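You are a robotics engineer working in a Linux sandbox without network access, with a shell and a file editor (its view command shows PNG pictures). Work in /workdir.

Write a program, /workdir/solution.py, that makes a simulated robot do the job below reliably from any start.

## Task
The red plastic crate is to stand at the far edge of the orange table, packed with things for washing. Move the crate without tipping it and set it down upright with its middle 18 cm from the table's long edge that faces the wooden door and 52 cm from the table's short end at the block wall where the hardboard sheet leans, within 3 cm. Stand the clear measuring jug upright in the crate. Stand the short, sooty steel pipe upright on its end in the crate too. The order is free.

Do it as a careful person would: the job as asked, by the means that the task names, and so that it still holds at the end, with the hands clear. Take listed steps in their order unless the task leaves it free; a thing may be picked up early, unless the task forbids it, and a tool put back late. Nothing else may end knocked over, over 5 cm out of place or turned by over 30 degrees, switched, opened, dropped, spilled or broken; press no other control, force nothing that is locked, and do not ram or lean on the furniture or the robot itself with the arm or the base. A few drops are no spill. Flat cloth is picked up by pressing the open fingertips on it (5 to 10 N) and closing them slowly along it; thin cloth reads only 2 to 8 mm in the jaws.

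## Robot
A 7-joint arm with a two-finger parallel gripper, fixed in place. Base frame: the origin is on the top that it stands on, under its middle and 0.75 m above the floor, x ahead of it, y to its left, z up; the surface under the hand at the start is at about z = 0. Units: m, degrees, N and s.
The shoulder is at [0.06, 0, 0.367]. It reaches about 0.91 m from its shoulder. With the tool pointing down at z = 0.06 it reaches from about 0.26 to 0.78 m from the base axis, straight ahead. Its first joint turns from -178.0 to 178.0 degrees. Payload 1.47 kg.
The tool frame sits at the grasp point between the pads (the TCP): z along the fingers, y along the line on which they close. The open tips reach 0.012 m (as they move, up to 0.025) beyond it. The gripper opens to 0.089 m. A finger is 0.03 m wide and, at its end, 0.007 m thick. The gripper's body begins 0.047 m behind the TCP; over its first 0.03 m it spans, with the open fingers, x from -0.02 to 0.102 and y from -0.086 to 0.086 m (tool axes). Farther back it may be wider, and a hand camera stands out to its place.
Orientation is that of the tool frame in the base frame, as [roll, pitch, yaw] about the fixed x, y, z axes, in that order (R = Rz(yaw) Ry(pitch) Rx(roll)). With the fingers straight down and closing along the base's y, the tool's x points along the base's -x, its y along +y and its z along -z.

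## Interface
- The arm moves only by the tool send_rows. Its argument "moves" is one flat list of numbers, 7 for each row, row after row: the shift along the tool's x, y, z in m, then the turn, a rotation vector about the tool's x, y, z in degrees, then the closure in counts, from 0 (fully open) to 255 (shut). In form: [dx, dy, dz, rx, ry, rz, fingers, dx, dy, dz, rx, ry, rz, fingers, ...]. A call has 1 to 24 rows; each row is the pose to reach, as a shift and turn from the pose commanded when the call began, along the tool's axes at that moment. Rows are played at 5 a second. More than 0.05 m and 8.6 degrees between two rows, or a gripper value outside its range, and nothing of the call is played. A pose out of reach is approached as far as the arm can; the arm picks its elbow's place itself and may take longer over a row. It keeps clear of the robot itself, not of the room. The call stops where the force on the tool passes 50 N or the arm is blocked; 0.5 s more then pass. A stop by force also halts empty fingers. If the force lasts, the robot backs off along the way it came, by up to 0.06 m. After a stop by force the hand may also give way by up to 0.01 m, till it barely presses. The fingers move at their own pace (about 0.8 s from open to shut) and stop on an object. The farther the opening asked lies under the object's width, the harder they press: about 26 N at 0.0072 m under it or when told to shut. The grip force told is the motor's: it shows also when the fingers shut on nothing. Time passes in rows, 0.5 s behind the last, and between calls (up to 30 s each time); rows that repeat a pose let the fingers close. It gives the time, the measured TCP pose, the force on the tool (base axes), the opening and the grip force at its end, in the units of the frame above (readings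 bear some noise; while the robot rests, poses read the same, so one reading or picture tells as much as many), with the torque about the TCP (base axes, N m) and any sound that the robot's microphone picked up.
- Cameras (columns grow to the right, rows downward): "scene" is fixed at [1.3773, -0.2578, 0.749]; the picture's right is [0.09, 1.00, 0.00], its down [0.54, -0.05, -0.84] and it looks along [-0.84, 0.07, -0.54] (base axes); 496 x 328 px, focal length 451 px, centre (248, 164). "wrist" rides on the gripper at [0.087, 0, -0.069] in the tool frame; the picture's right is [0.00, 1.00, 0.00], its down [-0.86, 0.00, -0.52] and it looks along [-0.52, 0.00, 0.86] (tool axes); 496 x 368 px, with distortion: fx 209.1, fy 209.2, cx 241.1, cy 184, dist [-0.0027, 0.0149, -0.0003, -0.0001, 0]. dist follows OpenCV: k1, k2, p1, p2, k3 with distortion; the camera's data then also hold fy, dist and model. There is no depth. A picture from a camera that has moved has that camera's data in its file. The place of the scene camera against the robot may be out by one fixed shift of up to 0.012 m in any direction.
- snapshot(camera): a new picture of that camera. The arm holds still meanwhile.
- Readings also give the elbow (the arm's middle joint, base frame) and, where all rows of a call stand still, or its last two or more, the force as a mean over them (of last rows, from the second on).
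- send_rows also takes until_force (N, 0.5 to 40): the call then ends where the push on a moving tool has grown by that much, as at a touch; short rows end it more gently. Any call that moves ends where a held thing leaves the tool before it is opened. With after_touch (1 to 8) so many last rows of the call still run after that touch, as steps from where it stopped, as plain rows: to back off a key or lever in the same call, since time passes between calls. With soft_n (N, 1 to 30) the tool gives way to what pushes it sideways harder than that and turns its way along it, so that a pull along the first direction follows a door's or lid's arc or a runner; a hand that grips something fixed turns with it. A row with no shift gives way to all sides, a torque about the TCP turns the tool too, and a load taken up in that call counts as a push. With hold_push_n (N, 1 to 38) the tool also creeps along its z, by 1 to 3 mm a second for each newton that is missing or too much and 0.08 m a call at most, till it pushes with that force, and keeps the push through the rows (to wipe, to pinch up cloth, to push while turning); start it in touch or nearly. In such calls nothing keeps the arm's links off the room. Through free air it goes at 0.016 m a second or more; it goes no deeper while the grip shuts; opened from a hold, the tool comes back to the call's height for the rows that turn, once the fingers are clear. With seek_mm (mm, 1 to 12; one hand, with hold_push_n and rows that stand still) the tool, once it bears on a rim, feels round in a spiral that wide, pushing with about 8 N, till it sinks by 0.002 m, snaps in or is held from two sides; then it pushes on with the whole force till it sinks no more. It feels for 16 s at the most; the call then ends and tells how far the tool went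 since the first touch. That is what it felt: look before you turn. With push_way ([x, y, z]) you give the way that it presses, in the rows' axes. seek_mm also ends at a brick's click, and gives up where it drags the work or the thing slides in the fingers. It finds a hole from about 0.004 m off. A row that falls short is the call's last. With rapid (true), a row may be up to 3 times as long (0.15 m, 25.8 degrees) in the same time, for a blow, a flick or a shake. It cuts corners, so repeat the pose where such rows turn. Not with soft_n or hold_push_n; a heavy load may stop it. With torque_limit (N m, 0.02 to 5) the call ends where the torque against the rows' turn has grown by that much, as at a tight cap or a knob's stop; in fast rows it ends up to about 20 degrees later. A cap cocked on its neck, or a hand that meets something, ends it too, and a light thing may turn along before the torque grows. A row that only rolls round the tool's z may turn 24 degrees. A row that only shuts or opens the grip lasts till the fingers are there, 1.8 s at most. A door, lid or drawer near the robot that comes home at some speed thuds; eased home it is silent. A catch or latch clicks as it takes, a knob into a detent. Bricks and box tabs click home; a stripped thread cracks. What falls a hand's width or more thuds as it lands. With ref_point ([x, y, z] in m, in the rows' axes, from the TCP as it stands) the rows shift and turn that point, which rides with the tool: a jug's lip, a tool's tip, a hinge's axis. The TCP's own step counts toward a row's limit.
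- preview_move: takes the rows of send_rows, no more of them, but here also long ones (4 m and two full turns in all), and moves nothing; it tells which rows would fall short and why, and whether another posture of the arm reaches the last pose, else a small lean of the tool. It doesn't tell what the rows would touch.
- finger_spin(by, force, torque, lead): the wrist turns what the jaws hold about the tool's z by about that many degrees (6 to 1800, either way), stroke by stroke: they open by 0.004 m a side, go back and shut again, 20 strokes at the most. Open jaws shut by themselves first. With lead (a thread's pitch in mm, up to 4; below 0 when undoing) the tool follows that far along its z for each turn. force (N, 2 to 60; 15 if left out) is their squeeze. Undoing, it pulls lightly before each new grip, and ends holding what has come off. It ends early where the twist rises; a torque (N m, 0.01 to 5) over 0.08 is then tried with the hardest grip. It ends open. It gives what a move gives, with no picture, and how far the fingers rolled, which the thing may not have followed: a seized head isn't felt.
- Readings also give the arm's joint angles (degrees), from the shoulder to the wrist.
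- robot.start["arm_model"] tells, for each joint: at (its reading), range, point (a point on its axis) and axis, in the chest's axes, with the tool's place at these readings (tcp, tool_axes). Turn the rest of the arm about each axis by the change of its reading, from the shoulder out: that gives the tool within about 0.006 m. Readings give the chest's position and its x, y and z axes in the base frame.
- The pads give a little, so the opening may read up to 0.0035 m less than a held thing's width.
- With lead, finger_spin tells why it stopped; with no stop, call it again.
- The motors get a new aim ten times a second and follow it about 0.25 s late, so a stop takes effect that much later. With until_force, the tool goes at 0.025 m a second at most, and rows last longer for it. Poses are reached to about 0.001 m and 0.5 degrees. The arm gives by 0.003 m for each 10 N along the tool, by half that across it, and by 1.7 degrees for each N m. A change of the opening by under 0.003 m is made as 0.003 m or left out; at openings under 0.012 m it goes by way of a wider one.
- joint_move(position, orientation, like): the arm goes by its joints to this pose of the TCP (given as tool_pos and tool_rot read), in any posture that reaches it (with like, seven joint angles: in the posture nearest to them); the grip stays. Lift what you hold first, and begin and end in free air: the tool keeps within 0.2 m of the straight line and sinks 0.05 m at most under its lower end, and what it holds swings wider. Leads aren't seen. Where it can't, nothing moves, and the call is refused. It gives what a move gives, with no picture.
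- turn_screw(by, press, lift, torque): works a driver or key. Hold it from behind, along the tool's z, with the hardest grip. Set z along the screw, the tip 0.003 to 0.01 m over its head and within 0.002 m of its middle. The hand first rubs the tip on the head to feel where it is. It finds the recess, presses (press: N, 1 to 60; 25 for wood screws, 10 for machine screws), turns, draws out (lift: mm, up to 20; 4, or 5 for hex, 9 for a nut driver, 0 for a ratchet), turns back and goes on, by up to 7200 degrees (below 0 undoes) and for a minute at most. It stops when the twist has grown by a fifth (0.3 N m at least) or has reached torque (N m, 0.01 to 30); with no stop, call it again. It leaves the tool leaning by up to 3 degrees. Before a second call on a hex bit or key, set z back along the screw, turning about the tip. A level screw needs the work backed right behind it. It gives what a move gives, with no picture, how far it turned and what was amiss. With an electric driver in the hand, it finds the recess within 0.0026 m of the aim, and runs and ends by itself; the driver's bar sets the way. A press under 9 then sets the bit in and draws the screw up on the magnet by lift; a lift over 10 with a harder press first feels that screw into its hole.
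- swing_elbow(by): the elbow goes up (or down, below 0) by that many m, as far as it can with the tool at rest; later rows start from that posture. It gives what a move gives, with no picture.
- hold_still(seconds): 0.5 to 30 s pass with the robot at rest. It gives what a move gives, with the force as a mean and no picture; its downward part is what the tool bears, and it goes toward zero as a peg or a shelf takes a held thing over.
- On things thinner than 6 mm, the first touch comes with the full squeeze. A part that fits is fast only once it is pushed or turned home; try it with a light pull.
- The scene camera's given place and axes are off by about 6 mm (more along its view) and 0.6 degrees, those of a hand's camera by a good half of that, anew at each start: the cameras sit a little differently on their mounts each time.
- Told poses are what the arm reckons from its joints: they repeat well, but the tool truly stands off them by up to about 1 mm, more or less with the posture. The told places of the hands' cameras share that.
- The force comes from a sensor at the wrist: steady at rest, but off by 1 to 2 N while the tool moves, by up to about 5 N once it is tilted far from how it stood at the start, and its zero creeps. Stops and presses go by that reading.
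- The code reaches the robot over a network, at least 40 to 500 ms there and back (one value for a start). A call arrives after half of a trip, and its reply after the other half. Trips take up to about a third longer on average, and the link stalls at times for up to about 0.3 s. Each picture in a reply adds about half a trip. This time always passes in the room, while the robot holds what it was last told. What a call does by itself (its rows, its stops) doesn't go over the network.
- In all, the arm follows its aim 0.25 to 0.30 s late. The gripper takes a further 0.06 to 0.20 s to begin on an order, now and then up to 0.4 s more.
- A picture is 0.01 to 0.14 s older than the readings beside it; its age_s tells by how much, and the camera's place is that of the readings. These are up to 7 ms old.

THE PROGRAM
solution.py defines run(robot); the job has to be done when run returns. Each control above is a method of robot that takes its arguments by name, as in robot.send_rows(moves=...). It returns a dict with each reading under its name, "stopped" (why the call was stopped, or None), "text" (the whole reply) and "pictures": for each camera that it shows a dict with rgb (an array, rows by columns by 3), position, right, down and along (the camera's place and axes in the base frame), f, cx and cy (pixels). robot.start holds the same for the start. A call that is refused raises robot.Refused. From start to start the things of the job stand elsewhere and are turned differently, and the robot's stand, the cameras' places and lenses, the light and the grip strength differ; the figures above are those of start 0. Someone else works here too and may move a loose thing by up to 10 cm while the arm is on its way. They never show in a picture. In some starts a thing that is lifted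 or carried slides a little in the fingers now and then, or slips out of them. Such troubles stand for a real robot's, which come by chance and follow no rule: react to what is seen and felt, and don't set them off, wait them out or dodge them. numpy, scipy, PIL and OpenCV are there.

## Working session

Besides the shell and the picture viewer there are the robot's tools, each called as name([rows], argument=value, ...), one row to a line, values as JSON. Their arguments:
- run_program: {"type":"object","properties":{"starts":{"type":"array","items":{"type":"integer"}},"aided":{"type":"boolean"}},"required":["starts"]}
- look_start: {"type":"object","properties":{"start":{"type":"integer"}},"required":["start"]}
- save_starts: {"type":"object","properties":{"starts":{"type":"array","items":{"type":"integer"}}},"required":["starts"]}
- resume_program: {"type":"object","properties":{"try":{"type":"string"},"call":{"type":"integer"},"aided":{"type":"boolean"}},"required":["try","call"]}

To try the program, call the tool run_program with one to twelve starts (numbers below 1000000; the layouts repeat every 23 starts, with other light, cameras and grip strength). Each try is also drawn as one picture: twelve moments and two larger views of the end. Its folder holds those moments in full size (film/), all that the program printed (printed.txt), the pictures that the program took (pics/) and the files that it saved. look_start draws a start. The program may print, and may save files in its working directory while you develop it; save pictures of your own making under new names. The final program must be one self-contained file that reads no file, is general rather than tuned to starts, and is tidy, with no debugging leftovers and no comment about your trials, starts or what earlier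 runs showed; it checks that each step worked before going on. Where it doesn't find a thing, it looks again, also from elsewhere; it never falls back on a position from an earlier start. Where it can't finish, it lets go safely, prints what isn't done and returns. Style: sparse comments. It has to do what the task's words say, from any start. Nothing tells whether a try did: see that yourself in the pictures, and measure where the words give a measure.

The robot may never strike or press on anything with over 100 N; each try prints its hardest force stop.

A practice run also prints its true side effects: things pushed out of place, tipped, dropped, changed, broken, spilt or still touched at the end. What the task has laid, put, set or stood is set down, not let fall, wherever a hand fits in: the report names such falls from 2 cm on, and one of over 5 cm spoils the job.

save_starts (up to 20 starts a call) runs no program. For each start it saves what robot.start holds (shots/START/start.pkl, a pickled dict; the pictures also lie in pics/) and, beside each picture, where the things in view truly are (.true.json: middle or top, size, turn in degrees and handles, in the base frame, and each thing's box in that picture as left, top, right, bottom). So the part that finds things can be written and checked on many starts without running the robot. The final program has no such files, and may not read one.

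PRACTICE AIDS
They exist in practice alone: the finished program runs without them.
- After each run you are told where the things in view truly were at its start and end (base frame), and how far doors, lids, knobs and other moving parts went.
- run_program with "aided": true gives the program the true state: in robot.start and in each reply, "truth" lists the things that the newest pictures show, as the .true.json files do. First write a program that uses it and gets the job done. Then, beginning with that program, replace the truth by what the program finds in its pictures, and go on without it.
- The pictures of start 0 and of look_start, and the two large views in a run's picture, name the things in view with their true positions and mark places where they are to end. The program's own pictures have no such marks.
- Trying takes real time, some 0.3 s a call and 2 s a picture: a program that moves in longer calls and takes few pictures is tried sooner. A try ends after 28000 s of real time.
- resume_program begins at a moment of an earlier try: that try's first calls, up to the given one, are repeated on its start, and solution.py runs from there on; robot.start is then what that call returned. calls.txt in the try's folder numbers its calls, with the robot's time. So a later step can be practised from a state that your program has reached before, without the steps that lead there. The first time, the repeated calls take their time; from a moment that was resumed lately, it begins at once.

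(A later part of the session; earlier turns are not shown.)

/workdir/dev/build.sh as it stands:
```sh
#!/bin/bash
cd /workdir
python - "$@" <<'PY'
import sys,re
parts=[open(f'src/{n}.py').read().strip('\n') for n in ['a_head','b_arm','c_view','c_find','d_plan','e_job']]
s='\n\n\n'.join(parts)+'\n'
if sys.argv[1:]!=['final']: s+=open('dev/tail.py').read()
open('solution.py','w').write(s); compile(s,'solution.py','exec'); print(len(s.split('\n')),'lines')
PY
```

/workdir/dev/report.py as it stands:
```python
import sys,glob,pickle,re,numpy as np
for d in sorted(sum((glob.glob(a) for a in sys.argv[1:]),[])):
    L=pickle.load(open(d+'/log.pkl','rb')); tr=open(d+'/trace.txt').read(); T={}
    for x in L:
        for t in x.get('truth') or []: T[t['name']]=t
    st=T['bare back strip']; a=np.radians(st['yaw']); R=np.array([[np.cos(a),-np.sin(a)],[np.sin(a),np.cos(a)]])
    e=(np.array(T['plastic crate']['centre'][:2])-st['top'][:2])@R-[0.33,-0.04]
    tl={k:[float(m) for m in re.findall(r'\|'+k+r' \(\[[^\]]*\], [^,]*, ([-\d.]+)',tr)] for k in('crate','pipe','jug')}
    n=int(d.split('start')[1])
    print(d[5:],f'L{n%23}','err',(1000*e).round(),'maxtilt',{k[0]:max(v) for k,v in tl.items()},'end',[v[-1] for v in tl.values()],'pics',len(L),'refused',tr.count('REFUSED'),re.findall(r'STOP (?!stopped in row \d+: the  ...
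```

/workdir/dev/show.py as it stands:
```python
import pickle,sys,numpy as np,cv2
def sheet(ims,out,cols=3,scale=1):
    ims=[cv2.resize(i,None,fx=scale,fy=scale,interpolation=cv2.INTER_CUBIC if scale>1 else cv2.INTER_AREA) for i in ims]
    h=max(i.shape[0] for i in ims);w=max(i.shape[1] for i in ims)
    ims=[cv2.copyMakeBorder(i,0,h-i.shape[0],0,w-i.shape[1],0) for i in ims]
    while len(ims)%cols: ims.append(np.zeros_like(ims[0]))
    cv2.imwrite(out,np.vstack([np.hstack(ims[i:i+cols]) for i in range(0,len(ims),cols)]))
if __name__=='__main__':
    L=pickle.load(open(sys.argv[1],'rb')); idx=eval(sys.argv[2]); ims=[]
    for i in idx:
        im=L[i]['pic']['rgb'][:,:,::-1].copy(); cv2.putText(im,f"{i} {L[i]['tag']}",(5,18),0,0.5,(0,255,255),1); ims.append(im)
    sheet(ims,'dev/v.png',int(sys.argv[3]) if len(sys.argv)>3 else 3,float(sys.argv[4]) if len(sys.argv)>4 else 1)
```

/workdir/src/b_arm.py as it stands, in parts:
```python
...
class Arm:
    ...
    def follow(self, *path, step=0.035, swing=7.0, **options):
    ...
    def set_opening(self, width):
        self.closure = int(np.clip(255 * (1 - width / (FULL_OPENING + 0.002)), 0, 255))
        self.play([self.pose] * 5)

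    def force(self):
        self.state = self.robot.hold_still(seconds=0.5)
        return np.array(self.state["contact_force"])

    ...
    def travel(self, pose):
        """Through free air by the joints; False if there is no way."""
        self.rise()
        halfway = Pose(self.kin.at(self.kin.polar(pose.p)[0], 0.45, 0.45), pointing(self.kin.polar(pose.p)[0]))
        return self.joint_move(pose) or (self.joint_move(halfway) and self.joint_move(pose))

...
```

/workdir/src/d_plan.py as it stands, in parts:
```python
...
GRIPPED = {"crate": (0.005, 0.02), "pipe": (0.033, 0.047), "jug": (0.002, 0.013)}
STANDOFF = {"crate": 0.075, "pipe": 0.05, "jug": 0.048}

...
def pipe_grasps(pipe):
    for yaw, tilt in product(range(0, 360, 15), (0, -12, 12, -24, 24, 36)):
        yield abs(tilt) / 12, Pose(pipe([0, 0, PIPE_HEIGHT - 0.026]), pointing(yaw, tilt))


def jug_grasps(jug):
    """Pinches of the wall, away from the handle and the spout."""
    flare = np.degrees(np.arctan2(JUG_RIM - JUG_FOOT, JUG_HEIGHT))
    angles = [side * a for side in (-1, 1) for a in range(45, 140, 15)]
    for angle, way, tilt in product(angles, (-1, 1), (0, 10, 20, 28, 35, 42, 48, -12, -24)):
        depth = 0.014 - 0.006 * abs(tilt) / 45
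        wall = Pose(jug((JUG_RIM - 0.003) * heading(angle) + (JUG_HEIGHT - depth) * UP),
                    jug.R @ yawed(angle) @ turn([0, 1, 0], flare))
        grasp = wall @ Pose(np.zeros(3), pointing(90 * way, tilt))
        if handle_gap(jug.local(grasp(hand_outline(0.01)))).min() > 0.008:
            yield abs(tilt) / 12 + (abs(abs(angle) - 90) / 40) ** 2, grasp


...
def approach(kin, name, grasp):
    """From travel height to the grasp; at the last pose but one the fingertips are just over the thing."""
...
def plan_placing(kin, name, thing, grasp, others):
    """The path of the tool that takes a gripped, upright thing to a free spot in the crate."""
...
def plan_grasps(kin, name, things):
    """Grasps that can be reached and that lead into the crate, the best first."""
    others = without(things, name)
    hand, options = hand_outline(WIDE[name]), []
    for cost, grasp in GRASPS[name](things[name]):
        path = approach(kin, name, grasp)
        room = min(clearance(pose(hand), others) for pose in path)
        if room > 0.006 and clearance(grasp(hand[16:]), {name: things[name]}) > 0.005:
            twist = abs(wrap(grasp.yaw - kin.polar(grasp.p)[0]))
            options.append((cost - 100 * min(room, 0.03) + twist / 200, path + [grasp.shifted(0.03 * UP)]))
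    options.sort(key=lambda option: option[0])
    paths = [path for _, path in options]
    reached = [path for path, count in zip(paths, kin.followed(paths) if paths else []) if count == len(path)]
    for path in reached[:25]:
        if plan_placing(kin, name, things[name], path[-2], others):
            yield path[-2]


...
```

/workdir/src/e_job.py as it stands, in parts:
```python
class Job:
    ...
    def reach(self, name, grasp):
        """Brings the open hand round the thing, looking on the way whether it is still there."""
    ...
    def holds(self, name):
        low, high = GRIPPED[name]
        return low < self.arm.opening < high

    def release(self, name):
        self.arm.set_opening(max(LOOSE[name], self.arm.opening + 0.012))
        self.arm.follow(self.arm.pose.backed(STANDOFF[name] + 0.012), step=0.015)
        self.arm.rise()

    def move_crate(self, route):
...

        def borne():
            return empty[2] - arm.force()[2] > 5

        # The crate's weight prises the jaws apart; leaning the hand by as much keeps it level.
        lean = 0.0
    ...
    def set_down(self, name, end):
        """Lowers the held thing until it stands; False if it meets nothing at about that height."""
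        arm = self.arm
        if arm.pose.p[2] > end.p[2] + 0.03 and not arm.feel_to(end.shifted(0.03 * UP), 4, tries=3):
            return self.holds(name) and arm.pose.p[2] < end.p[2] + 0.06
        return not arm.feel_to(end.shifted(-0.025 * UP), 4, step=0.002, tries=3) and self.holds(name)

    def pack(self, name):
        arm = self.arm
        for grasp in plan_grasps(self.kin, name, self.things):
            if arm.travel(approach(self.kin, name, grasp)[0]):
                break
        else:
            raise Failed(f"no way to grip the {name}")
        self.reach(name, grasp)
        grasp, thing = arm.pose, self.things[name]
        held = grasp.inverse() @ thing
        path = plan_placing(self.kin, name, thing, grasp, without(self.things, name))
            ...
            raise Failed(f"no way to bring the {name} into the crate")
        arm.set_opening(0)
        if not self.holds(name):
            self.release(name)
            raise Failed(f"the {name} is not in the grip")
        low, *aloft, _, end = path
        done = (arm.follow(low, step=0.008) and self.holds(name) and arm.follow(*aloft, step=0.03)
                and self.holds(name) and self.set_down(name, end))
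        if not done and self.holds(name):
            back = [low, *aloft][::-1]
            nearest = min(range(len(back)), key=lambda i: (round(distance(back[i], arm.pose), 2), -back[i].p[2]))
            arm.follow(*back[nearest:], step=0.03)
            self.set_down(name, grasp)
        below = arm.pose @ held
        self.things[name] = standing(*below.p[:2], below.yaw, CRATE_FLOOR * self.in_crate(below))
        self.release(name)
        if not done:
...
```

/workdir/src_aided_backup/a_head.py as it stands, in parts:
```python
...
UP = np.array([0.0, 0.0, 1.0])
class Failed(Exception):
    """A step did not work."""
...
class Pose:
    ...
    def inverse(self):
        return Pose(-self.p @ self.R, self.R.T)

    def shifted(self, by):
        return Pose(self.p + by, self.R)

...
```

run_program(starts=[46,47,49,50,52,55,58,60,61,64,66,67], aided=true)

```text
start 46: the program ran to its end; ended at 289 s after 133 calls; force stops 0; side effects: none; picture: runs/013_start46/film.png
truly, at the start (base frame, m): plastic crate middle [0.465, -0.022, 0.085], turned 90.0 degrees; bare back strip top [0.43, 0.0, 0.0], turned 0.0 degrees; measuring jug middle [0.627, -0.469, 0.073], turned -147.0 degrees; crate top [0.465, -0.022, 0.012], turned 90.0 degrees; steel pipe mould middle [0.178, -0.253, 0.058], turned -159.0 degrees; charcoal lump middle [0.317, -0.427, 0.004], turned 0.0 degrees; starch lump middle [0.469, -0.466, 0.004], turned 150.0 degrees; pink spatula middle [0.346, -0.575, 0.003], turned 98.0 degrees; starch lump middle [0.472, -0.565, 0.003], turned 100.0 degrees
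truly, at the end (base frame, m): plastic crate middle [0.763, -0.044, 0.085], turned 90.0 degrees; bare back strip top [0.43, 0.0, 0.0], turned 0.0 degrees; measuring jug middle [0.752, -0.123, 0.085], turned -137.0 degrees; crate top [0.763, -0.044, 0.012], turned 90.0 degrees; steel pipe mould middle [0.714, 0.026, 0.07], turned -90.0 degrees

start 47: the program ran to its end; ended at 362 s after 180 calls; force stops 0; side effects: none; picture: runs/013_start47/film.png
truly, at the start (base frame, m): plastic crate middle [0.491, -0.106, 0.085], turned 90.0 degrees; bare back strip top [0.43, 0.0, 0.0], turned 0.0 degrees; measuring jug middle [0.759, -0.35, 0.073], turned 16.0 degrees; crate top [0.491, -0.106, 0.012], turned 90.0 degrees; steel pipe mould middle [0.604, -0.392, 0.058], turned 94.0 degrees
truly, at the end (base frame, m): plastic crate middle [0.759, -0.046, 0.085], turned 90.0 degrees; bare back strip top [0.43, 0.0, 0.0], turned 0.0 degrees; measuring jug middle [0.74, -0.15, 0.085], turned -2.0 degrees; crate top [0.759, -0.046, 0.012], turned 90.0 degrees; steel pipe mould middle [0.738, 0.072, 0.07], turned 132.0 degrees
Setback: the crate slipped
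Setback: the jug did not get into the crate
Setback: the jug did not get into the crate

start 49: the program ran to its end; ended at 235 s after 118 calls; force stops 0; side effects: none; picture: runs/013_start49/film.png
truly, at the start (base frame, m): plastic crate middle [0.32, -0.379, 0.085], turned 45.0 degrees; bare back strip top [0.304, -0.304, 0.0], turned -45.0 degrees; measuring jug middle [0.209, -0.752, 0.073], turned -53.0 degrees; crate top [0.32, -0.379, 0.012], turned 45.0 degrees; steel pipe mould middle [-0.005, -0.276, 0.058], turned -120.0 degrees; charcoal lump middle [-0.078, -0.526, 0.004], turned -45.0 degrees; starch lump middle [0.002, -0.661, 0.004], turned 105.0 degrees
truly, at the end (base frame, m): plastic crate middle [0.506, -0.569, 0.085], turned 45.0 degrees; bare back strip top [0.304, -0.304, 0.0], turned -45.0 degrees; measuring jug middle [0.474, -0.653, 0.085], turned -97.0 degrees; steel pipe mould middle [0.521, -0.481, 0.07], turned -67.0 degrees
Setback: the jug is not where it was

start 50: the program ran to its end; ended at 232 s after 104 calls; force stops 0; side effects: none; picture: runs/013_start50/film.png
truly, at the start (base frame, m): plastic crate middle [0.533, -0.064, 0.085], turned 90.0 degrees; bare back strip top [0.43, 0.0, 0.0], turned 0.0 degrees; measuring jug middle [0.686, -0.479, 0.073], turned 80.0 degrees; crate top [0.533, -0.064, 0.012], turned 90.0 degrees; steel pipe mould middle [0.422, -0.536, 0.058], turned -88.0 degrees; starch lump middle [0.469, -0.466, 0.004], turned 150.0 degrees
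truly, at the end (base frame, m): plastic crate middle [0.76, -0.042, 0.085], turned 90.0 degrees; bare back strip top [0.43, 0.0, 0.0], turned 0.0 degrees; measuring jug middle [0.791, -0.097, 0.085], turned 88.0 degrees; crate top [0.76, -0.042, 0.012], turned 90.0 degrees; steel pipe mould middle [0.71, 0.031, 0.07], turned -29.0 degrees

start 52: the program ran to its end; ended at 212 s after 103 calls; force stops 0; side effects: none; picture: runs/013_start52/film.png
truly, at the start (base frame, m): plastic crate middle [0.585, -0.032, 0.085], turned 90.0 degrees; bare back strip top [0.43, 0.0, 0.0], turned 0.0 degrees; measuring jug middle [0.692, -0.432, 0.073], turned 79.0 degrees; crate top [0.585, -0.032, 0.012], turned 90.0 degrees; steel pipe mould middle [0.531, -0.467, 0.058], turned 33.0 degrees
truly, at the end (base frame, m): plastic crate middle [0.766, -0.044, 0.085], turned 90.0 degrees; bare back strip top [0.43, 0.0, 0.0], turned 0.0 degrees; measuring jug middle [0.797, -0.101, 0.085], turned 66.0 degrees; crate top [0.766, -0.044, 0.012], turned 90.0 degrees; steel pipe mould middle [0.718, 0.027, 0.07], turned 80.0 degrees

start 55: the program ran to its end; ended at 233 s after 116 calls; force stops 0; side effects: none; picture: runs/013_start55/film.png
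truly, at the start (base frame, m): plastic crate middle [0.291, -0.376, 0.085], turned 45.0 degrees; bare back strip top [0.304, -0.304, 0.0], turned -45.0 degrees; measuring jug middle [0.23, -0.759, 0.073], turned 148.0 degrees; crate top [0.291, -0.376, 0.012], turned 45.0 degrees; steel pipe mould middle [0.025, -0.597, 0.058], turned -99.0 degrees; charcoal lump middle [-0.078, -0.526, 0.004], turned -45.0 degrees; purple mixing bowl middle [-0.313, -0.504, 0.055], turned -45.0 degrees; starch lump middle [0.002, -0.661, 0.004], turned 105.0 degrees; pink spatula middle [-0.162, -0.651, 0.003], turned 53.0 degrees; deep blue tray middle [-0.323, -0.409, 0.03], turned -57.0 degrees; charcoal lump middle [-0.127, -0.705, 0.003], turned -45.0 degrees; starch lump middle [-0.065, -0.733, 0.003], turned 55.0 degrees; starch lump middle [-0.166, -0.712, 0.003], turned -45.0 degrees
truly, at the end (base frame, m): plastic crate middle [0.504, -0.574, 0.085], turned 45.0 degrees; bare back strip top [0.304, -0.304, 0.0], turned -45.0 degrees; measuring jug middle [0.449, -0.627, 0.085], turned -178.0 degrees; crate top [0.504, -0.574, 0.012], turned 45.0 degrees; steel pipe mould middle [0.518, -0.487, 0.07], turned -52.0 degrees
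Setback: the jug is not where it was

start 58: the program ran to its end; ended at 238 s after 117 calls; force stops 0; side effects: none; picture: runs/013_start58/film.png
truly, at the start (base frame, m): plastic crate middle [0.454, -0.118, 0.085], turned 90.0 degrees; bare back strip top [0.33, 0.0, 0.0], turned 0.0 degrees; measuring jug middle [0.708, -0.463, 0.073], turned 161.0 degrees; crate top [0.454, -0.118, 0.012], turned 90.0 degrees; steel pipe mould middle [0.314, -0.438, 0.058], turned 119.0 degrees
truly, at the end (base frame, m): plastic crate middle [0.659, -0.046, 0.085], turned 90.0 degrees; bare back strip top [0.33, 0.0, 0.0], turned 0.0 degrees; measuring jug middle [0.672, -0.118, 0.085], turned -159.0 degrees; crate top [0.659, -0.046, 0.012], turned 90.0 degrees; steel pipe mould middle [0.609, 0.029, 0.07], turned -177.0 degrees
Setback: the jug is not where it was

start 60: the program ran to its end; ended at 256 s after 139 calls; force stops 0; side effects: none; picture: runs/013_start60/film.png
truly, at the start (base frame, m): plastic crate middle [0.604, -0.048, 0.085], turned 90.0 degrees; bare back strip top [0.43, 0.0, 0.0], turned 0.0 degrees; measuring jug middle [0.672, -0.39, 0.073], turned -11.0 degrees; crate top [0.604, -0.048, 0.012], turned 90.0 degrees; steel pipe mould middle [0.334, -0.336, 0.058], turned -26.0 degrees; charcoal lump middle [0.317, -0.427, 0.004], turned 0.0 degrees; starch lump middle [0.469, -0.466, 0.004], turned 150.0 degrees; pink spatula middle [0.346, -0.575, 0.003], turned 98.0 degrees; pink rice paddle middle [0.175, -0.585, 0.066], turned 170.0 degrees; purple mixing bowl middle [0.135, -0.578, 0.055], turned 0.0 degrees; deep blue tray middle [0.06, -0.518, 0.03], turned -12.0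 degrees
truly, at the end (base frame, m): plastic crate middle [0.765, -0.044, 0.085], turned 90.0 degrees; bare back strip top [0.43, 0.0, 0.0], turned 0.0 degrees; measuring jug middle [0.805, -0.125, 0.085], turned -50.0 degrees; crate top [0.765, -0.044, 0.012], turned 90.0 degrees; steel pipe mould middle [0.714, 0.028, 0.07], turned 28.0 degrees
Setback: no way to bring the jug into the crate
Setback: no way to bring the jug into the crate

start 61: the program ran to its end; ended at 187 s after 104 calls; force stops 0; side effects: none; picture: runs/013_start61/film.png
truly, at the start (base frame, m): plastic crate middle [0.572, -0.044, 0.085], turned 90.0 degrees; bare back strip top [0.43, 0.0, 0.0], turned 0.0 degrees; measuring jug middle [0.725, -0.413, 0.073], turned -140.0 degrees; crate top [0.572, -0.044, 0.012], turned 90.0 degrees; steel pipe mould middle [0.494, -0.41, 0.058], turned -176.0 degrees
truly, at the end (base frame, m): plastic crate middle [0.76, -0.045, 0.085], turned 90.0 degrees; bare back strip top [0.43, 0.0, 0.0], turned 0.0 degrees; measuring jug middle [0.783, -0.115, 0.085], turned -127.0 degrees; crate top [0.76, -0.045, 0.012], turned 90.0 degrees; steel pipe mould middle [0.71, 0.029, 0.07], turned -134.0 degrees

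start 64: the program ran to its end; ended at 288 s after 134 calls; force stops 0; side effects: none; picture: runs/013_start64/film.png
truly, at the start (base frame, m): plastic crate middle [0.445, -0.066, 0.085], turned 90.0 degrees; bare back strip top [0.43, 0.0, 0.0], turned 0.0 degrees; measuring jug middle [0.735, -0.409, 0.073], turned -167.0 degrees; crate top [0.445, -0.066, 0.012], turned 90.0 degrees; steel pipe mould middle [0.474, -0.4, 0.058], turned -43.0 degrees
truly, at the end (base frame, m): plastic crate middle [0.756, -0.046, 0.085], turned 90.0 degrees; bare back strip top [0.43, 0.0, 0.0], turned 0.0 degrees; measuring jug middle [0.772, -0.124, 0.085], turned -143.0 degrees; steel pipe mould middle [0.705, 0.027, 0.07], turned 4.0 degrees

start 66: the program ran to its end; ended at 297 s after 168 calls; force stops 0; side effects: none; picture: runs/013_start66/film.png
truly, at the start (base frame, m): plastic crate middle [0.468, -0.078, 0.085], turned 90.0 degrees; bare back strip top [0.33, 0.0, 0.0], turned 0.0 degrees; measuring jug middle [0.756, -0.405, 0.073], turned 6.0 degrees; crate top [0.468, -0.078, 0.012], turned 90.0 degrees; steel pipe mould middle [0.309, -0.502, 0.058], turned 92.0 degrees
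truly, at the end (base frame, m): plastic crate middle [0.66, -0.047, 0.085], turned 90.0 degrees; bare back strip top [0.33, 0.0, 0.0], turned 0.0 degrees; measuring jug middle [0.654, -0.119, 0.085], turned -11.0 degrees; crate top [0.66, -0.047, 0.012], turned 90.0 degrees; steel pipe mould middle [0.609, 0.025, 0.07], turned 158.0 degrees
Setback: the crate slipped
Setback: no way to bring the jug into the crate
Setback: no way to bring the jug into the crate

start 67: the program ran to its end; ended at 274 s after 132 calls; force stops 0; side effects: none; picture: runs/013_start67/film.png
truly, at the start (base frame, m): plastic crate middle [0.448, -0.073, 0.085], turned 90.0 degrees; bare back strip top [0.33, 0.0, 0.0], turned 0.0 degrees; measuring jug middle [0.687, -0.438, 0.073], turned 150.0 degrees; crate top [0.448, -0.073, 0.012], turned 90.0 degrees; steel pipe mould middle [0.368, -0.332, 0.058], turned 137.0 degrees; starch lump middle [0.369, -0.466, 0.004], turned 150.0 degrees
truly, at the end (base frame, m): plastic crate middle [0.66, -0.044, 0.085], turned 90.0 degrees; bare back strip top [0.33, 0.0, 0.0], turned 0.0 degrees; measuring jug middle [0.686, -0.107, 0.085], turned 86.0 degrees; crate top [0.66, -0.044, 0.012], turned 90.0 degrees; steel pipe mould middle [0.608, 0.023, 0.07], turned -174.0 degrees
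```

```bash
cd /workdir; python dev/report.py 'runs/013*'
```

```text
013_start46 L0 err [ 3. -4.] maxtilt {'c': 3.0, 'p': 1.0, 'j': 1.0} end [0.0, 0.0, 0.0] pics 39 refused 0 [] []
013_start47 L1 err [-1. -6.] maxtilt {'c': 4.0, 'p': 1.0, 'j': 2.0} end [0.0, 0.0, 0.0] pics 53 refused 0 ['stopped in row 5: the held thing left the tool; the commande', 'stopped in row 17: the held thing left the tool; the command'] []
013_start49 L3 err [ 0. -5.] maxtilt {'c': 1.0, 'p': 0.0, 'j': 2.0} end [0.0, 0.0, 0.0] pics 39 refused 0 [] []
013_start50 L4 err [ 0. -2.] maxtilt {'c': 3.0, 'p': 0.0, 'j': 3.0} end [0.0, 0.0, 0.0] pics 33 refused 0 [] []
013_start52 L6 err [ 6. -4.] maxtilt {'c': 3.0, 'p': 0.0, 'j': 1.0} end [0.0, 0.0, 0.0] pics 33 refused 0 [] []
013_start55 L9 err [ 2. -9.] maxtilt {'c': 2.0, 'p': 0.0, 'j': 3.0} end [0.0, 0.0, 0.0] pics 38 refused 0 [] []
013_start58 L12 err [-1. -6.] maxtilt {'c': 3.0, 'p': 0.0, 'j': 1.0} end [0.0, 0.0, 0.0] pics 38 refused 0 [] []
013_start60 L14 err [ 5. -4.] maxtilt {'c': 3.0, 'p': 0.0, 'j': 2.0} end [0.0, 0.0, 0.0] pics 47 refused 0 [] []
013_start61 L15 err [ 0. -5.] maxtilt {'c': 2.0, 'p': 1.0, 'j': 5.0} end [0.0, 0.0, 0.0] pics 33 refused 0 [] []
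013_start64 L18 err [-4. -6.] maxtilt {'c': 3.0, 'p': 1.0, 'j': 2.0} end [0.0, 0.0, 0.0] pics 39 refused 0 [] []
013_start66 L20 err [ 0. -7.] maxtilt {'c': 3.0, 'p': 0.0, 'j': 2.0} end [0.0, 0.0, 0.0] pics 53 refused 0 [] []
013_start67 L21 err [ 0. -4.] maxtilt {'c': 3.0, 'p': 1.0, 'j': 2.0} end [0.0, 0.0, 0.0] pics 39 refused 0 [] []
```

```bash
cd /workdir; grep -n -B4 -A7 "held thing left" runs/013_start47/trace.txt | cut -c1-230; echo; grep -n "move_crate" runs/013_start66/trace.txt | sed -n 12,27p | cut -c1-200;  grep -n "move_crate" runs/013_start47/trace.txt | sed -n 12,27p | cut -c1-200
```

```text
146-146 send_ feel_to<reach:jug<pack:jug t299 [0.6934, -0.3311, 0.1315] F[0.4, -0.8, 0.3] o0.0491
147-147 snaps still_there:jug<reach:jug<pack:jug #41
148-148 send_ set_opening<pack:jug<step:jug t302 [0.693, -0.3309, 0.1312] F[0.7, -0.8, 0.2] o0.0053 |jug ([0.759, -0.352, 0.073], 14.0, 1, -0.001)
149-149 send_ pack:jug<step:jug<_run_code t304 [0.6937, -0.3307, 0.1623] F[0.7, -0.9, -0.1] o0.0053 |jug ([0.762, -0.352, 0.073], 16.0, 0, 0.0)
150:150 send_ pack:jug<step:jug<_run_code t306 [0.6813, -0.3249, 0.2736] F[0.1, -0.5, -0.6] o0.0 STOP stopped in row 5: the held thing left the tool; the commanded pose is  |jug ([0.719, -0.335, 0.073], 18.0, 0, 0.0)
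151-151 send_ set_opening<release:jug<pack:jug t308 [0.6817, -0.3252, 0.2736] F[0.5, -0.6, 0.1] o0.0328
152-152 send_ release:jug<pack:jug<step:jug t310 [0.6766, -0.3218, 0.3333] F[0.4, -0.6, 0.0] o0.0328
153-153 joint travel<look_at<locate:crate t313 [0.7046, -0.0401, 0.4851] F[1.2, -1.3, -0.1] o0.0328
154-154 snaps look_at<locate:crate<step #42
155-155 joint travel<look_at<locate:pipe t316 [0.6843, 0.0678, 0.3648] F[1.1, -1.2, -0.2] o0.0328
156-156 snaps look_at<locate:pipe<step:pipe #43
157-157 joint travel<look_at<locate:jug t319 [0.6817, -0.3249, 0.3649] F[0.8, -1.0, -0.2] o0.0328
--
166-166 send_ feel_to<reach:jug<pack:jug t336 [0.7109, -0.3955, 0.1335] F[1.1, -1.0, -0.5] o0.0487
167-167 snaps still_there:jug<reach:jug<pack:jug #48
168-168 send_ set_opening<pack:jug<step:jug t339 [0.7107, -0.3964, 0.1337] F[0.9, -1.4, -0.2] o0.0067 |jug ([0.725, -0.336, 0.073], 13.0, 1, 0.0)
169-169 send_ pack:jug<step:jug<_run_code t341 [0.7113, -0.3955, 0.1642] F[1.4, -1.2, -1.6] o0.0067 |jug ([0.725, -0.335, 0.103], 13.0, 2, 0.029)
170:170 send_ pack:jug<step:jug<_run_code t346 [0.7361, -0.1441, 0.3388] F[0.5, -0.9, -0.1] o0.0 STOP stopped in row 17: the held thing left the tool; the commanded pose isheard: thud |jug ([0.74, -0.15, 0.085], -2.0, 0, 0.012)
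171-171 send_ set_opening<release:jug<pack:jug t348 [0.7359, -0.1443, 0.3387] F[0.6, -1.1, 0.0] o0.0328
172-172 send_ release:jug<pack:jug<step:jug t350 [0.7197, -0.1295, 0.3948] F[0.3, -1.2, -0.1] o0.0328
173-173 joint travel<look_at<locate:crate t352 [0.7043, -0.0407, 0.4852] F[0.9, -1.4, -0.4] o0.0328
174-174 snaps look_at<locate:crate<step #49
175-175 joint travel<look_at<locate:pipe t354 [0.6843, 0.0669, 0.3647] F[1.2, -1.2, -0.4] o0.0328
176-176 snaps look_at<locate:pipe<step:pipe #50
177-177 joint travel<look_at<locate:jug t357 [0.7279, -0.1036, 0.3653] F[1.2, -1.1, -0.2] o0.0328

38:38 send_ move_crate<step<_run_code t68 [0.6127, -0.0753, 0.1332] F[-0.2, -0.1, -9.1] o0.0113 |crate ([0.47, -0.078, 0.088], 90.0, 1, 0.0)
39:39 send_ move_crate<step<_run_code t70 [0.612, -0.0765, 0.1347] F[-0.9, -0.2, -10.1] o0.0127 |crate ([0.469, -0.078, 0.089], 90.0, 2, 0.0)
40:40 send_ move_crate<step<_run_code t71 [0.612, -0.074, 0.1372] F[-0.5, -0.2, -9.4] o0.0149 |crate ([0.47, -0.077, 0.09], 90.0, 2, 0.0)
41:41 send_ move_crate<step<_run_code t72 [0.6118, -0.0761, 0.1388] F[-0.5, -0.1, -10.4] o0.0163 |crate ([0.469, -0.079, 0.092], 90.0, 2, 0.002)
42:42 send_ move_crate<step<_run_code t73 [0.6117, -0.0753, 0.1429] F[-0.7, -0.6, -10.2] o0.0163 |crate ([0.468, -0.078, 0.101], 90.0, 0, 0.015)
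43:43 hold_ force<borne<move_crate t74 [0.6116, -0.0752, 0.1429] F[-0.6, -0.4, -10.5] o0.0163 |crate ([0.467, -0.078, 0.101], 90.0, 0, 0.015)
44:44 send_ move_crate<step<_run_code t76 [0.6445, -0.0703, 0.1479] F[2.4, -0.9, 1.2] o0.0185 STOP stopped in row 4: the force on the tool changed by as much as was aske |crate ([0.5, -0.072, 0.085], 
45:45 hold_ force<borne<move_crate t77 [0.6447, -0.0702, 0.1474] F[-1.6, 0.3, 3.6] o0.0173
46:46 send_ move_crate<step<_run_code t79 [0.6431, -0.0704, 0.1465] F[-0.3, -0.7, 7.7] o0.0101 |crate ([0.499, -0.072, 0.085], 90.0, 0, 0.0)
47:47 send_ set_opening<release:crate<move_crate:crate t82 [0.6429, -0.0704, 0.1465] F[-0.2, 0.0, -0.1] o0.0449
48:48 send_ release:crate<move_crate:crate<step t84 [0.6462, -0.0697, 0.2296] F[-0.2, -0.2, -0.5] o0.0449
49:49 send_ rise<release:crate<move_crate:crate t85 [0.6462, -0.0704, 0.2892] F[0.2, -0.2, -0.7] o0.0449
56:56 joint travel<move_crate<step t98 [0.3561, -0.0685, 0.2902] F[0.4, -0.1, 0.0] o0.0449
57:57 send_ set_opening<reach:crate<move_crate t99 [0.3562, -0.0684, 0.2902] F[0.4, -0.2, 0.1] o0.0535
58:58 snaps still_there:crate<reach:crate<move_crate #20
59:59 send_ feel_to<reach:crate<move_crate t102 [0.3562, -0.0684, 0.2359] F[-0.3, 0.2, -0.2] o0.0535
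38:38 send_ move_crate<step<_run_code t77 [0.3488, -0.1032, 0.1318] F[-0.6, -0.5, -7.7] o0.0111 |crate ([0.492, -0.106, 0.088], 90.0, 1, 0.0)
39:39 send_ move_crate<step<_run_code t79 [0.3491, -0.1034, 0.1352] F[0.1, -0.6, -7.4] o0.0132 |crate ([0.492, -0.107, 0.089], 90.0, 2, 0.0)
40:40 send_ move_crate<step<_run_code t80 [0.3494, -0.1027, 0.1366] F[-0.3, -0.3, -8.1] o0.0151 |crate ([0.492, -0.106, 0.09], 90.0, 2, 0.0)
41:41 send_ move_crate<step<_run_code t81 [0.3483, -0.1027, 0.1363] F[0.5, -0.4, -9.5] o0.0168 |crate ([0.491, -0.106, 0.089], 90.0, 2, 0.0)
42:42 send_ move_crate<step<_run_code t83 [0.3494, -0.1029, 0.1424] F[0.7, -0.3, -10.5] o0.0195 |crate ([0.493, -0.105, 0.093], 90.0, 2, 0.001)
43:43 hold_ force<borne<move_crate t84 [0.3496, -0.1031, 0.143] F[0.5, -0.3, -10.2] o0.0204 |crate ([0.492, -0.106, 0.093], 90.0, 3, 0.0)
44:44 send_ move_crate<step<_run_code t88 [0.3701, -0.044, 0.1475] F[0.3, -0.5, -8.0] o0.0231 STOP stopped in row 7: the force on the tool changed by as much as was aske |crate ([0.513, -0.047, 0.092]
45:45 hold_ force<borne<move_crate t90 [0.37, -0.0438, 0.1486] F[0.5, -0.4, -8.3] o0.0231
46:46 send_ move_crate<step<_run_code t92 [0.372, -0.0442, 0.1349] F[-1.6, -0.1, 6.9] o0.0212 STOP stopped in row 9: the force on the tool changed by as much as was aske |crate ([0.517, -0.048, 0.085]
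47:47 send_ move_crate<step<_run_code t94 [0.3714, -0.0432, 0.1368] F[-0.1, 0.8, 1.8] o0.0107 |crate ([0.515, -0.047, 0.085], 90.0, 0, 0.0)
48:48 send_ set_opening<release:crate<move_crate:crate t98 [0.3703, -0.0434, 0.1384] F[0.0, -0.3, 0.1] o0.0441 |crate ([0.513, -0.047, 0.085], 90.0, 0, 0.0)
49:49 send_ release:crate<move_crate:crate<step t100 [0.3723, -0.0428, 0.2197] F[0.4, 0.1, -0.1] o0.0441
50:50 send_ rise<release:crate<move_crate:crate t101 [0.3721, -0.0427, 0.2904] F[0.2, -0.1, 0.0] o0.0441
57:57 joint travel<move_crate<step t114 [0.3719, -0.0435, 0.2897] F[0.3, -0.2, 0.0] o0.0441
58:58 send_ set_opening<reach:crate<move_crate t116 [0.3721, -0.0435, 0.2907] F[0.2, 0.0, 0.1] o0.054
59:59 snaps still_there:crate<reach:crate<move_crate #20
```

```bash
cd /workdir; for s in 49 55 58 60 66; do echo == $s; grep "|jug" runs/013_start$s/trace.txt | cut -c1-200 | head -4; done
```

```text
== 49
1 joint travel<look_round<look_round t2 [-0.1652, -0.3898, 0.6001] F[-0.1, 0.0, 0.4] o0.0888 |crate ([0.32, -0.379, 0.085], 45.0, 0, 0.0) |jug ([0.209, -0.752, 0.073], -53.0, 0, 0.0) |pipe ([-0.005, -
85 send_ feel_to<reach:jug<pack:jug t176 [0.1392, -0.7382, 0.18] F[0.0, 0.3, -0.1] o0.0493 |jug ([0.264, -0.793, 0.073], -54.0, 0, 0.0)
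104 send_ set_opening<pack:jug<step:jug t204 [0.1982, -0.786, 0.1329] F[0.2, 0.1, -0.3] o0.0067 |jug ([0.263, -0.795, 0.074], -56.0, 2, -0.001)
105 send_ pack:jug<step:jug<_run_code t205 [0.1979, -0.786, 0.1641] F[0.4, 0.0, -2.0] o0.0067 |jug ([0.263, -0.796, 0.105], -56.0, 2, 0.03)
== 55
1 joint travel<look_round<look_round t2 [-0.1653, -0.3893, 0.6007] F[-2.2, 0.8, 0.7] o0.0887 |crate ([0.291, -0.376, 0.085], 45.0, 0, 0.0) |jug ([0.23, -0.759, 0.073], 148.0, 0, 0.0) |pipe ([0.025, -0
83 send_ feel_to<reach:jug<pack:jug t172 [0.2266, -0.702, 0.2142] F[0.3, -0.1, 0.4] o0.0488 |jug ([0.177, -0.809, 0.073], 149.0, 0, 0.0)
102 send_ set_opening<pack:jug<step:jug t202 [0.2254, -0.7678, 0.1332] F[0.7, 0.6, -0.2] o0.0068 |jug ([0.183, -0.811, 0.074], 155.0, 2, -0.002)
103 send_ pack:jug<step:jug<_run_code t203 [0.226, -0.7691, 0.1649] F[0.6, 0.1, -1.2] o0.0068 |jug ([0.184, -0.813, 0.106], 155.0, 3, 0.03)
== 58
1 send_ rise<travel<look_round t1 [0.4618, -0.0136, 0.2903] F[0.2, 0.1, 0.0] o0.0889 |crate ([0.454, -0.118, 0.085], 90.0, 0, 0.0) |jug ([0.708, -0.463, 0.073], 161.0, 0, 0.0) |pipe ([0.314, -0.438, 0
84 send_ feel_to<reach:jug<pack:jug t176 [0.7171, -0.3964, 0.2119] F[-1.0, -0.7, 0.6] o0.0493 |jug ([0.706, -0.461, 0.073], 161.0, 0, 0.0)
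85 snaps still_there:jug<reach:jug<pack:jug |jug ([0.674, -0.422, 0.073], 161.0, 0, 0.0) #27
103 send_ set_opening<pack:jug<step:jug t206 [0.6755, -0.3686, 0.131] F[-0.6, 0.0, 0.0] o0.0053 |jug ([0.672, -0.419, 0.073], 159.0, 1, 0.0)
== 60
1 joint travel<look_round<look_round t3 [-0.1649, -0.3898, 0.6005] F[0.2, 0.1, -0.4] o0.0888 |crate ([0.604, -0.048, 0.085], 90.0, 0, 0.0) |jug ([0.672, -0.39, 0.073], -11.0, 0, 0.0) |pipe ([0.334, -0
125 send_ set_opening<pack:jug<step:jug t225 [0.6345, -0.4407, 0.1321] F[0.1, 0.5, 0.2] o0.0053 |jug ([0.675, -0.392, 0.074], -13.0, 2, -0.001)
126 send_ pack:jug<step:jug<_run_code t226 [0.6346, -0.441, 0.1627] F[0.1, 0.3, -2.0] o0.0053 |jug ([0.675, -0.392, 0.105], -13.0, 2, 0.03)
127 send_ pack:jug<step:jug<_run_code t231 [0.7423, -0.1424, 0.3368] F[0.1, 0.1, -1.8] o0.0053 |jug ([0.802, -0.126, 0.279], -49.0, 2, 0.204)
== 66
1 joint travel<look_round<look_round t5 [-0.1647, -0.3899, 0.6001] F[-0.4, -1.8, -0.3] o0.0888 |crate ([0.468, -0.078, 0.085], 90.0, 0, 0.0) |jug ([0.756, -0.405, 0.073], 6.0, 0, 0.0) |pipe ([0.309, -
154 send_ set_opening<pack:jug<step:jug t270 [0.7212, -0.3512, 0.1326] F[-0.4, -0.2, 0.3] o0.0053 |jug ([0.758, -0.401, 0.074], 10.0, 2, -0.001)
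155 send_ pack:jug<step:jug<_run_code t272 [0.7214, -0.3515, 0.163] F[-0.5, 0.2, -1.5] o0.0053 |jug ([0.759, -0.402, 0.105], 10.0, 2, 0.029)
156 send_ pack:jug<step:jug<_run_code t276 [0.6347, -0.0583, 0.3368] F[-0.4, -0.1, -1.6] o0.0053 |jug ([0.653, -0.118, 0.279], -11.0, 2, 0.203)
```

```bash
cd /workdir; python - <<'EOF'
s=open('src/d_plan.py').read()
s=s.replace('''        if plan_placing(kin, name, things[name], path[-2], others):
            yield path[-2]''','''        placing = plan_placing(kin, name, things[name], path[-2], others)
        if placing:
            yield path[-2], placing''')
s=s.replace('PIPE_HEIGHT - 0.026]','PIPE_HEIGHT - 0.032]').replace('depth = 0.014 - 0.006 * abs(tilt) / 45','depth = 0.023 - 0.015 * abs(tilt) / 45')
s=s.replace('STANDOFF = {"crate": 0.075, "pipe": 0.05, "jug": 0.048}','STANDOFF = {"crate": 0.075, "pipe": 0.056, "jug": 0.055}\nWEIGHT = {"crate": 10.0, "pipe": 1.0, "jug": 1.6}')
open('src/d_plan.py','w').write(s)
s=open('src/e_job.py').read()
a=s.index('        for grasp in plan_grasps'); b=s.index('        if not done and self.holds')
s=s[:a]+'''        for grasp, (_, *aloft, _, end) in plan_grasps(self.kin, name, self.things):
            if arm.travel(approach(self.kin, name, grasp)[0]):
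                break
        else:
            raise Failed(f"no way to grip the {name}")
        self.reach(name, grasp)
        grasp, empty = arm.pose, arm.force()
        held, low = grasp.inverse() @ self.things[name], grasp.shifted(0.03 * UP)
        arm.set_opening(0)
        if not self.holds(name):
            self.release(name)
            raise Failed(f"the {name} is not in the grip")
        if not (arm.follow(low, step=0.008) and self.bears(name, empty)):
            self.release(name)
            raise Failed(f"the {name} did not come up")
        done = arm.follow(*aloft, step=0.03) and self.holds(name) and self.set_down(name, end)
'''+s[b:]
s=s.replace('''    def release(self''','''    def bears(self, name, empty):
        return empty[2] - self.arm.force()[2] > WEIGHT[name] / 2

    def release(self''')
s=s.replace('''        def borne():
            return empty[2] - arm.force()[2] > 5

''','').replace('borne()','self.bears("crate", empty)')
open('src/e_job.py','w').write(s)
EOF
dev/build.sh
```

```text
1019 lines
```

run_program(starts=[47,77,80,85,88,91], aided=true)

```text
start 47: the program ran to its end; ended at 231 s after 107 calls; force stops 0; side effects: none; picture: runs/014_start47/film.png
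truly, at the start (base frame, m): plastic crate middle [0.491, -0.106, 0.085], turned 90.0 degrees; bare back strip top [0.43, 0.0, 0.0], turned 0.0 degrees; measuring jug middle [0.759, -0.35, 0.073], turned 16.0 degrees; crate top [0.491, -0.106, 0.012], turned 90.0 degrees; steel pipe mould middle [0.604, -0.392, 0.058], turned 94.0 degrees
truly, at the end (base frame, m): plastic crate middle [0.756, -0.047, 0.085], turned 90.0 degrees; bare back strip top [0.43, 0.0, 0.0], turned 0.0 degrees; measuring jug middle [0.796, -0.104, 0.085], turned 33.0 degrees; crate top [0.756, -0.047, 0.012], turned 90.0 degrees; steel pipe mould middle [0.76, 0.053, 0.07], turned 130.0 degrees

start 77: the program ran to its end; ended at 317 s after 165 calls; force stops 0; side effects: none; picture: runs/014_start77/film.png
truly, at the start (base frame, m): plastic crate middle [0.648, -0.095, 0.085], turned -45.0 degrees; bare back strip top [0.545, -0.304, 0.0], turned -135.0 degrees; measuring jug middle [0.107, -0.205, 0.073], turned -156.0 degrees; crate top [0.648, -0.095, 0.012], turned -45.0 degrees; steel pipe mould middle [0.359, -0.029, 0.058], turned 42.0 degrees; starch lump middle [0.187, -0.002, 0.004], turned 15.0 degrees; charcoal lump middle [0.323, 0.078, 0.004], turned -135.0 degrees
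truly, at the end (base frame, m): plastic crate middle [0.281, -0.499, 0.085], turned -45.0 degrees; bare back strip top [0.545, -0.304, 0.0], turned -135.0 degrees; measuring jug middle [0.334, -0.53, 0.085], turned 176.0 degrees; crate top [0.281, -0.499, 0.012], turned -45.0 degrees; steel pipe mould middle [0.216, -0.433, 0.07], turned -21.0 degrees
Setback: the jug is not to be seen standing

start 80: the program ran to its end; ended at 231 s after 122 calls; force stops 0; side effects: none; picture: runs/014_start80/film.png
truly, at the start (base frame, m): plastic crate middle [0.571, -0.012, 0.085], turned 90.0 degrees; bare back strip top [0.43, 0.0, 0.0], turned 0.0 degrees; measuring jug middle [0.789, -0.403, 0.073], turned 17.0 degrees; crate top [0.571, -0.012, 0.012], turned 90.0 degrees; steel pipe mould middle [0.444, -0.351, 0.058], turned 112.0 degrees
truly, at the end (base frame, m): plastic crate middle [0.764, -0.045, 0.085], turned 90.0 degrees; bare back strip top [0.43, 0.0, 0.0], turned 0.0 degrees; measuring jug middle [0.757, -0.12, 0.085], turned -16.0 degrees; crate top [0.764, -0.045, 0.012], turned 90.0 degrees; steel pipe mould middle [0.737, 0.026, 0.07], turned 157.0 degrees
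Setback: the jug is not where it was

start 85: the program ran to its end; ended at 236 s after 109 calls; force stops 0; side effects: none; picture: runs/014_start85/film.png
truly, at the start (base frame, m): plastic crate middle [0.491, 0.314, 0.085], turned 0.0 degrees; bare back strip top [0.6, 0.17, 0.0], turned -90.0 degrees; measuring jug middle [0.24, -0.16, 0.073], turned -108.0 degrees; crate top [0.491, 0.314, 0.012], turned 0.0 degrees; steel pipe mould middle [0.292, -0.005, 0.058], turned -20.0 degrees
truly, at the end (base frame, m): plastic crate middle [0.555, -0.156, 0.085], turned 0.0 degrees; bare back strip top [0.6, 0.17, 0.0], turned -90.0 degrees; measuring jug middle [0.617, -0.128, 0.085], turned -112.0 degrees; crate top [0.555, -0.156, 0.012], turned 0.0 degrees; steel pipe mould middle [0.489, -0.187, 0.07], turned -42.0 degrees; low brown carton middle [0.517, -0.525, 0.048], turned -90.0 degrees

start 88: the program ran to its end; ended at 215 s after 112 calls; force stops 0; side effects: none; picture: runs/014_start88/film.png
truly, at the start (base frame, m): plastic crate middle [0.556, 0.351, 0.085], turned 0.0 degrees; bare back strip top [0.6, 0.17, 0.0], turned -90.0 degrees; measuring jug middle [0.193, -0.344, 0.073], turned 96.0 degrees; crate top [0.556, 0.351, 0.012], turned 0.0 degrees; steel pipe mould middle [0.214, 0.187, 0.058], turned -144.0 degrees
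truly, at the end (base frame, m): plastic crate middle [0.556, -0.155, 0.085], turned 0.0 degrees; bare back strip top [0.6, 0.17, 0.0], turned -90.0 degrees; measuring jug middle [0.613, -0.121, 0.085], turned 152.0 degrees; crate top [0.556, -0.155, 0.012], turned 0.0 degrees; steel pipe mould middle [0.464, -0.154, 0.07], turned 145.0 degrees

start 91: the program ran to its end; ended at 237 s after 107 calls; force stops 0; side effects: none; picture: runs/014_start91/film.png
truly, at the start (base frame, m): plastic crate middle [0.625, -0.047, 0.085], turned 90.0 degrees; bare back strip top [0.43, 0.0, 0.0], turned 0.0 degrees; measuring jug middle [0.706, -0.398, 0.073], turned 59.0 degrees; crate top [0.625, -0.047, 0.012], turned 90.0 degrees; steel pipe mould middle [0.268, -0.231, 0.058], turned -37.0 degrees; charcoal lump middle [0.317, -0.427, 0.004], turned 0.0 degrees; pink rice paddle middle [0.175, -0.585, 0.066], turned 170.0 degrees; purple mixing bowl middle [0.135, -0.578, 0.055], turned 0.0 degrees; starch lump middle [0.469, -0.466, 0.004], turned 150.0 degrees; pink spatula middle [0.346, -0.575, 0.003], turned 98.0 degrees; deep blue tray middle [0.06, -0.518, 0.03], turned -12.0 degrees; charcoal lump middle [0.408, -0.589, 0.003], turned 0.0 degrees
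truly, at the end (base frame, m): plastic crate middle [0.76, -0.045, 0.085], turned 90.0 degrees; bare back strip top [0.43, 0.0, 0.0], turned 0.0 degrees; measuring jug middle [0.79, -0.101, 0.085], turned 61.0 degrees; crate top [0.76, -0.045, 0.012], turned 90.0 degrees; steel pipe mould middle [0.735, 0.027, 0.07], turned 13.0 degrees
```

```bash
cd /workdir; python dev/report.py 'runs/014*'; for d in runs/014*; do echo $d; grep -h "force<pack\|force<bears:[pj]" $d/trace.txt | awk '{print $3,$8,$9,$10,$11}' | sed 's/<step[^ ]*//;s/force<//' | tr '\n' ';'; echo; done
```

```text
014_start47 L1 err [-4. -7.] maxtilt {'c': 3.0, 'p': 0.0, 'j': 1.0} end [0.0, 0.0, 0.0] pics 33 refused 0 [] []
014_start77 L8 err [-5. -9.] maxtilt {'c': 2.0, 'p': 1.0, 'j': 1.0} end [0.0, 0.0, 0.0] pics 61 refused 1 [] []
014_start80 L11 err [ 4. -5.] maxtilt {'c': 3.0, 'p': 0.0, 'j': 2.0} end [0.0, 0.0, 0.0] pics 39 refused 0 [] []
014_start85 L16 err [-4. -5.] maxtilt {'c': 2.0, 'p': 1.0, 'j': 6.0} end [0.0, 0.0, 0.0] pics 34 refused 0 [] []
014_start88 L19 err [-5. -4.] maxtilt {'c': 2.0, 'p': 1.0, 'j': 1.0} end [0.0, 0.0, 0.0] pics 33 refused 2 [] []
014_start91 L22 err [ 0. -5.] maxtilt {'c': 2.0, 'p': 1.0, 'j': 1.0} end [0.0, 0.0, 0.0] pics 33 refused 0 [] []
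runs/014_start47
pack:pipe F[0.0, -0.1, 0.2] o0.0827;bears:pipe<pack:pipe F[0.4, -0.6, -0.9] o0.0412;pack:jug F[0.2, -0.6, 0.1] o0.0491;bears:jug<pack:jug F[0.5, -0.6, -1.3] o0.0053;
runs/014_start77
pack:pipe F[-0.6, 0.0, 0.0] o0.0837;bears:pipe<pack:pipe F[-0.3, -0.1, -0.7] o0.0408;pack:jug F[-0.6, -0.1, 0.2] o0.0491;bears:jug<pack:jug F[-0.5, -0.3, -1.4] o0.0049;
runs/014_start80
pack:pipe F[0.5, -0.1, 0.3] o0.0836;bears:pipe<pack:pipe F[0.3, 0.0, -0.7] o0.0408;pack:jug F[0.4, 1.8, -0.3] o0.0492;bears:jug<pack:jug F[0.1, 1.6, -1.7] o0.0084;
runs/014_start85
pack:pipe F[-0.1, -0.4, 0.0] o0.0836;bears:pipe<pack:pipe F[-0.1, -0.2, -0.6] o0.041;pack:jug F[-0.6, 0.0, 0.4] o0.0498;bears:jug<pack:jug F[-0.2, -0.2, -1.1] o0.0065;
runs/014_start88
pack:pipe F[-0.1, 0.4, 0.3] o0.0836;bears:pipe<pack:pipe F[-0.1, 0.0, -1.0] o0.0416;pack:jug F[-0.2, 0.2, -0.2] o0.0489;bears:jug<pack:jug F[0.0, 0.3, -1.8] o0.0056;
runs/014_start91
pack:pipe F[-0.2, 0.1, -0.3] o0.0836;bears:pipe<pack:pipe F[-0.1, 0.5, -0.9] o0.0416;pack:jug F[-0.2, 0.4, 0.1] o0.0488;bears:jug<pack:jug F[-0.6, 0.2, -1.7] o0.0059;
```

```bash
cd /workdir; grep -n "snaps\|REFUSED" runs/014_start77/trace.txt | sed -n 12,42p | cut -c1-150 | awk '{print $1,$3,$NF}' | tr '\n' ';'; grep "|jug" runs/014_start77/trace.txt | cut -c1-60,200-400 | head -3; python dev/show.py runs/014_start77/log.pkl "[2,3,14,15,22,23]" 3 1
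```

```text
24:24 look_at<locate:crate<step #11;26:26 look_at<locate:pipe<step:pipe #12;28:28 look_at<locate:jug<step:jug #13;31:31 still_there:crate<reach:crate<move_crate #14;33:33 still_there:crate<reach:crate<move_crate #15;35:35 still_there:crate<reach:crate<move_crate #16;55:55 look_at<locate:crate<step #17;57:57 look_at<locate:pipe<step:pipe #18;60:60 still_there:pipe<reach:pipe<pack:pipe #19;62:62 still_there:pipe<reach:pipe<pack:pipe #20;64:64 still_there:pipe<reach:pipe<pack:pipe #21;66:66 still_there:pipe<reach:pipe<pack:pipe #22;79:79 look_at<locate:crate<step #23;81:81 look_at<locate:pipe<step:pipe #24;83:83 look_at<locate:jug<step:jug #25;86:86 still_there:jug<reach:jug<pack:jug #26;88:88 still_there:jug<reach:jug<pack:jug #27;90:90 still_there:jug<reach:jug<pack:jug #28;92:92 still_there:jug<reach:jug<pack:jug #29;105:105 look_at<locate:crate<step #30;107:107 look_at<locate:pipe<step:pipe #31;109:109 look_at<locate:jug<step:jug #32;111:111 look_at<locate:jug<step:jug #33;113:113 look_round<look_round<guesses:jug #34;115:115 look_round<look_round<guesses:jug #35;117:117 look_round<look_round<guesses:jug #36;119:119 look_round<look_round<guesses:jug #37;121:121 look_round<look_round<guesses:jug #38;123:123 look_round<look_round<guesses:jug #39;125:125 look_round<look_round<guesses:jug #40;127:127 look_at<locate:jug<step:jug #41;1 joint travel<look_round<look_round t4 [-0.1649, -0.3893, 0, -0.029, 0.058], 42.0, 0, 0.0)
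94 send_ set_opening<pack:jug<step:jug t198 [0.1109, -0.2558
95 send_ pack:jug<step:jug<_run_code t200 [0.1106, -0.2553, 
```

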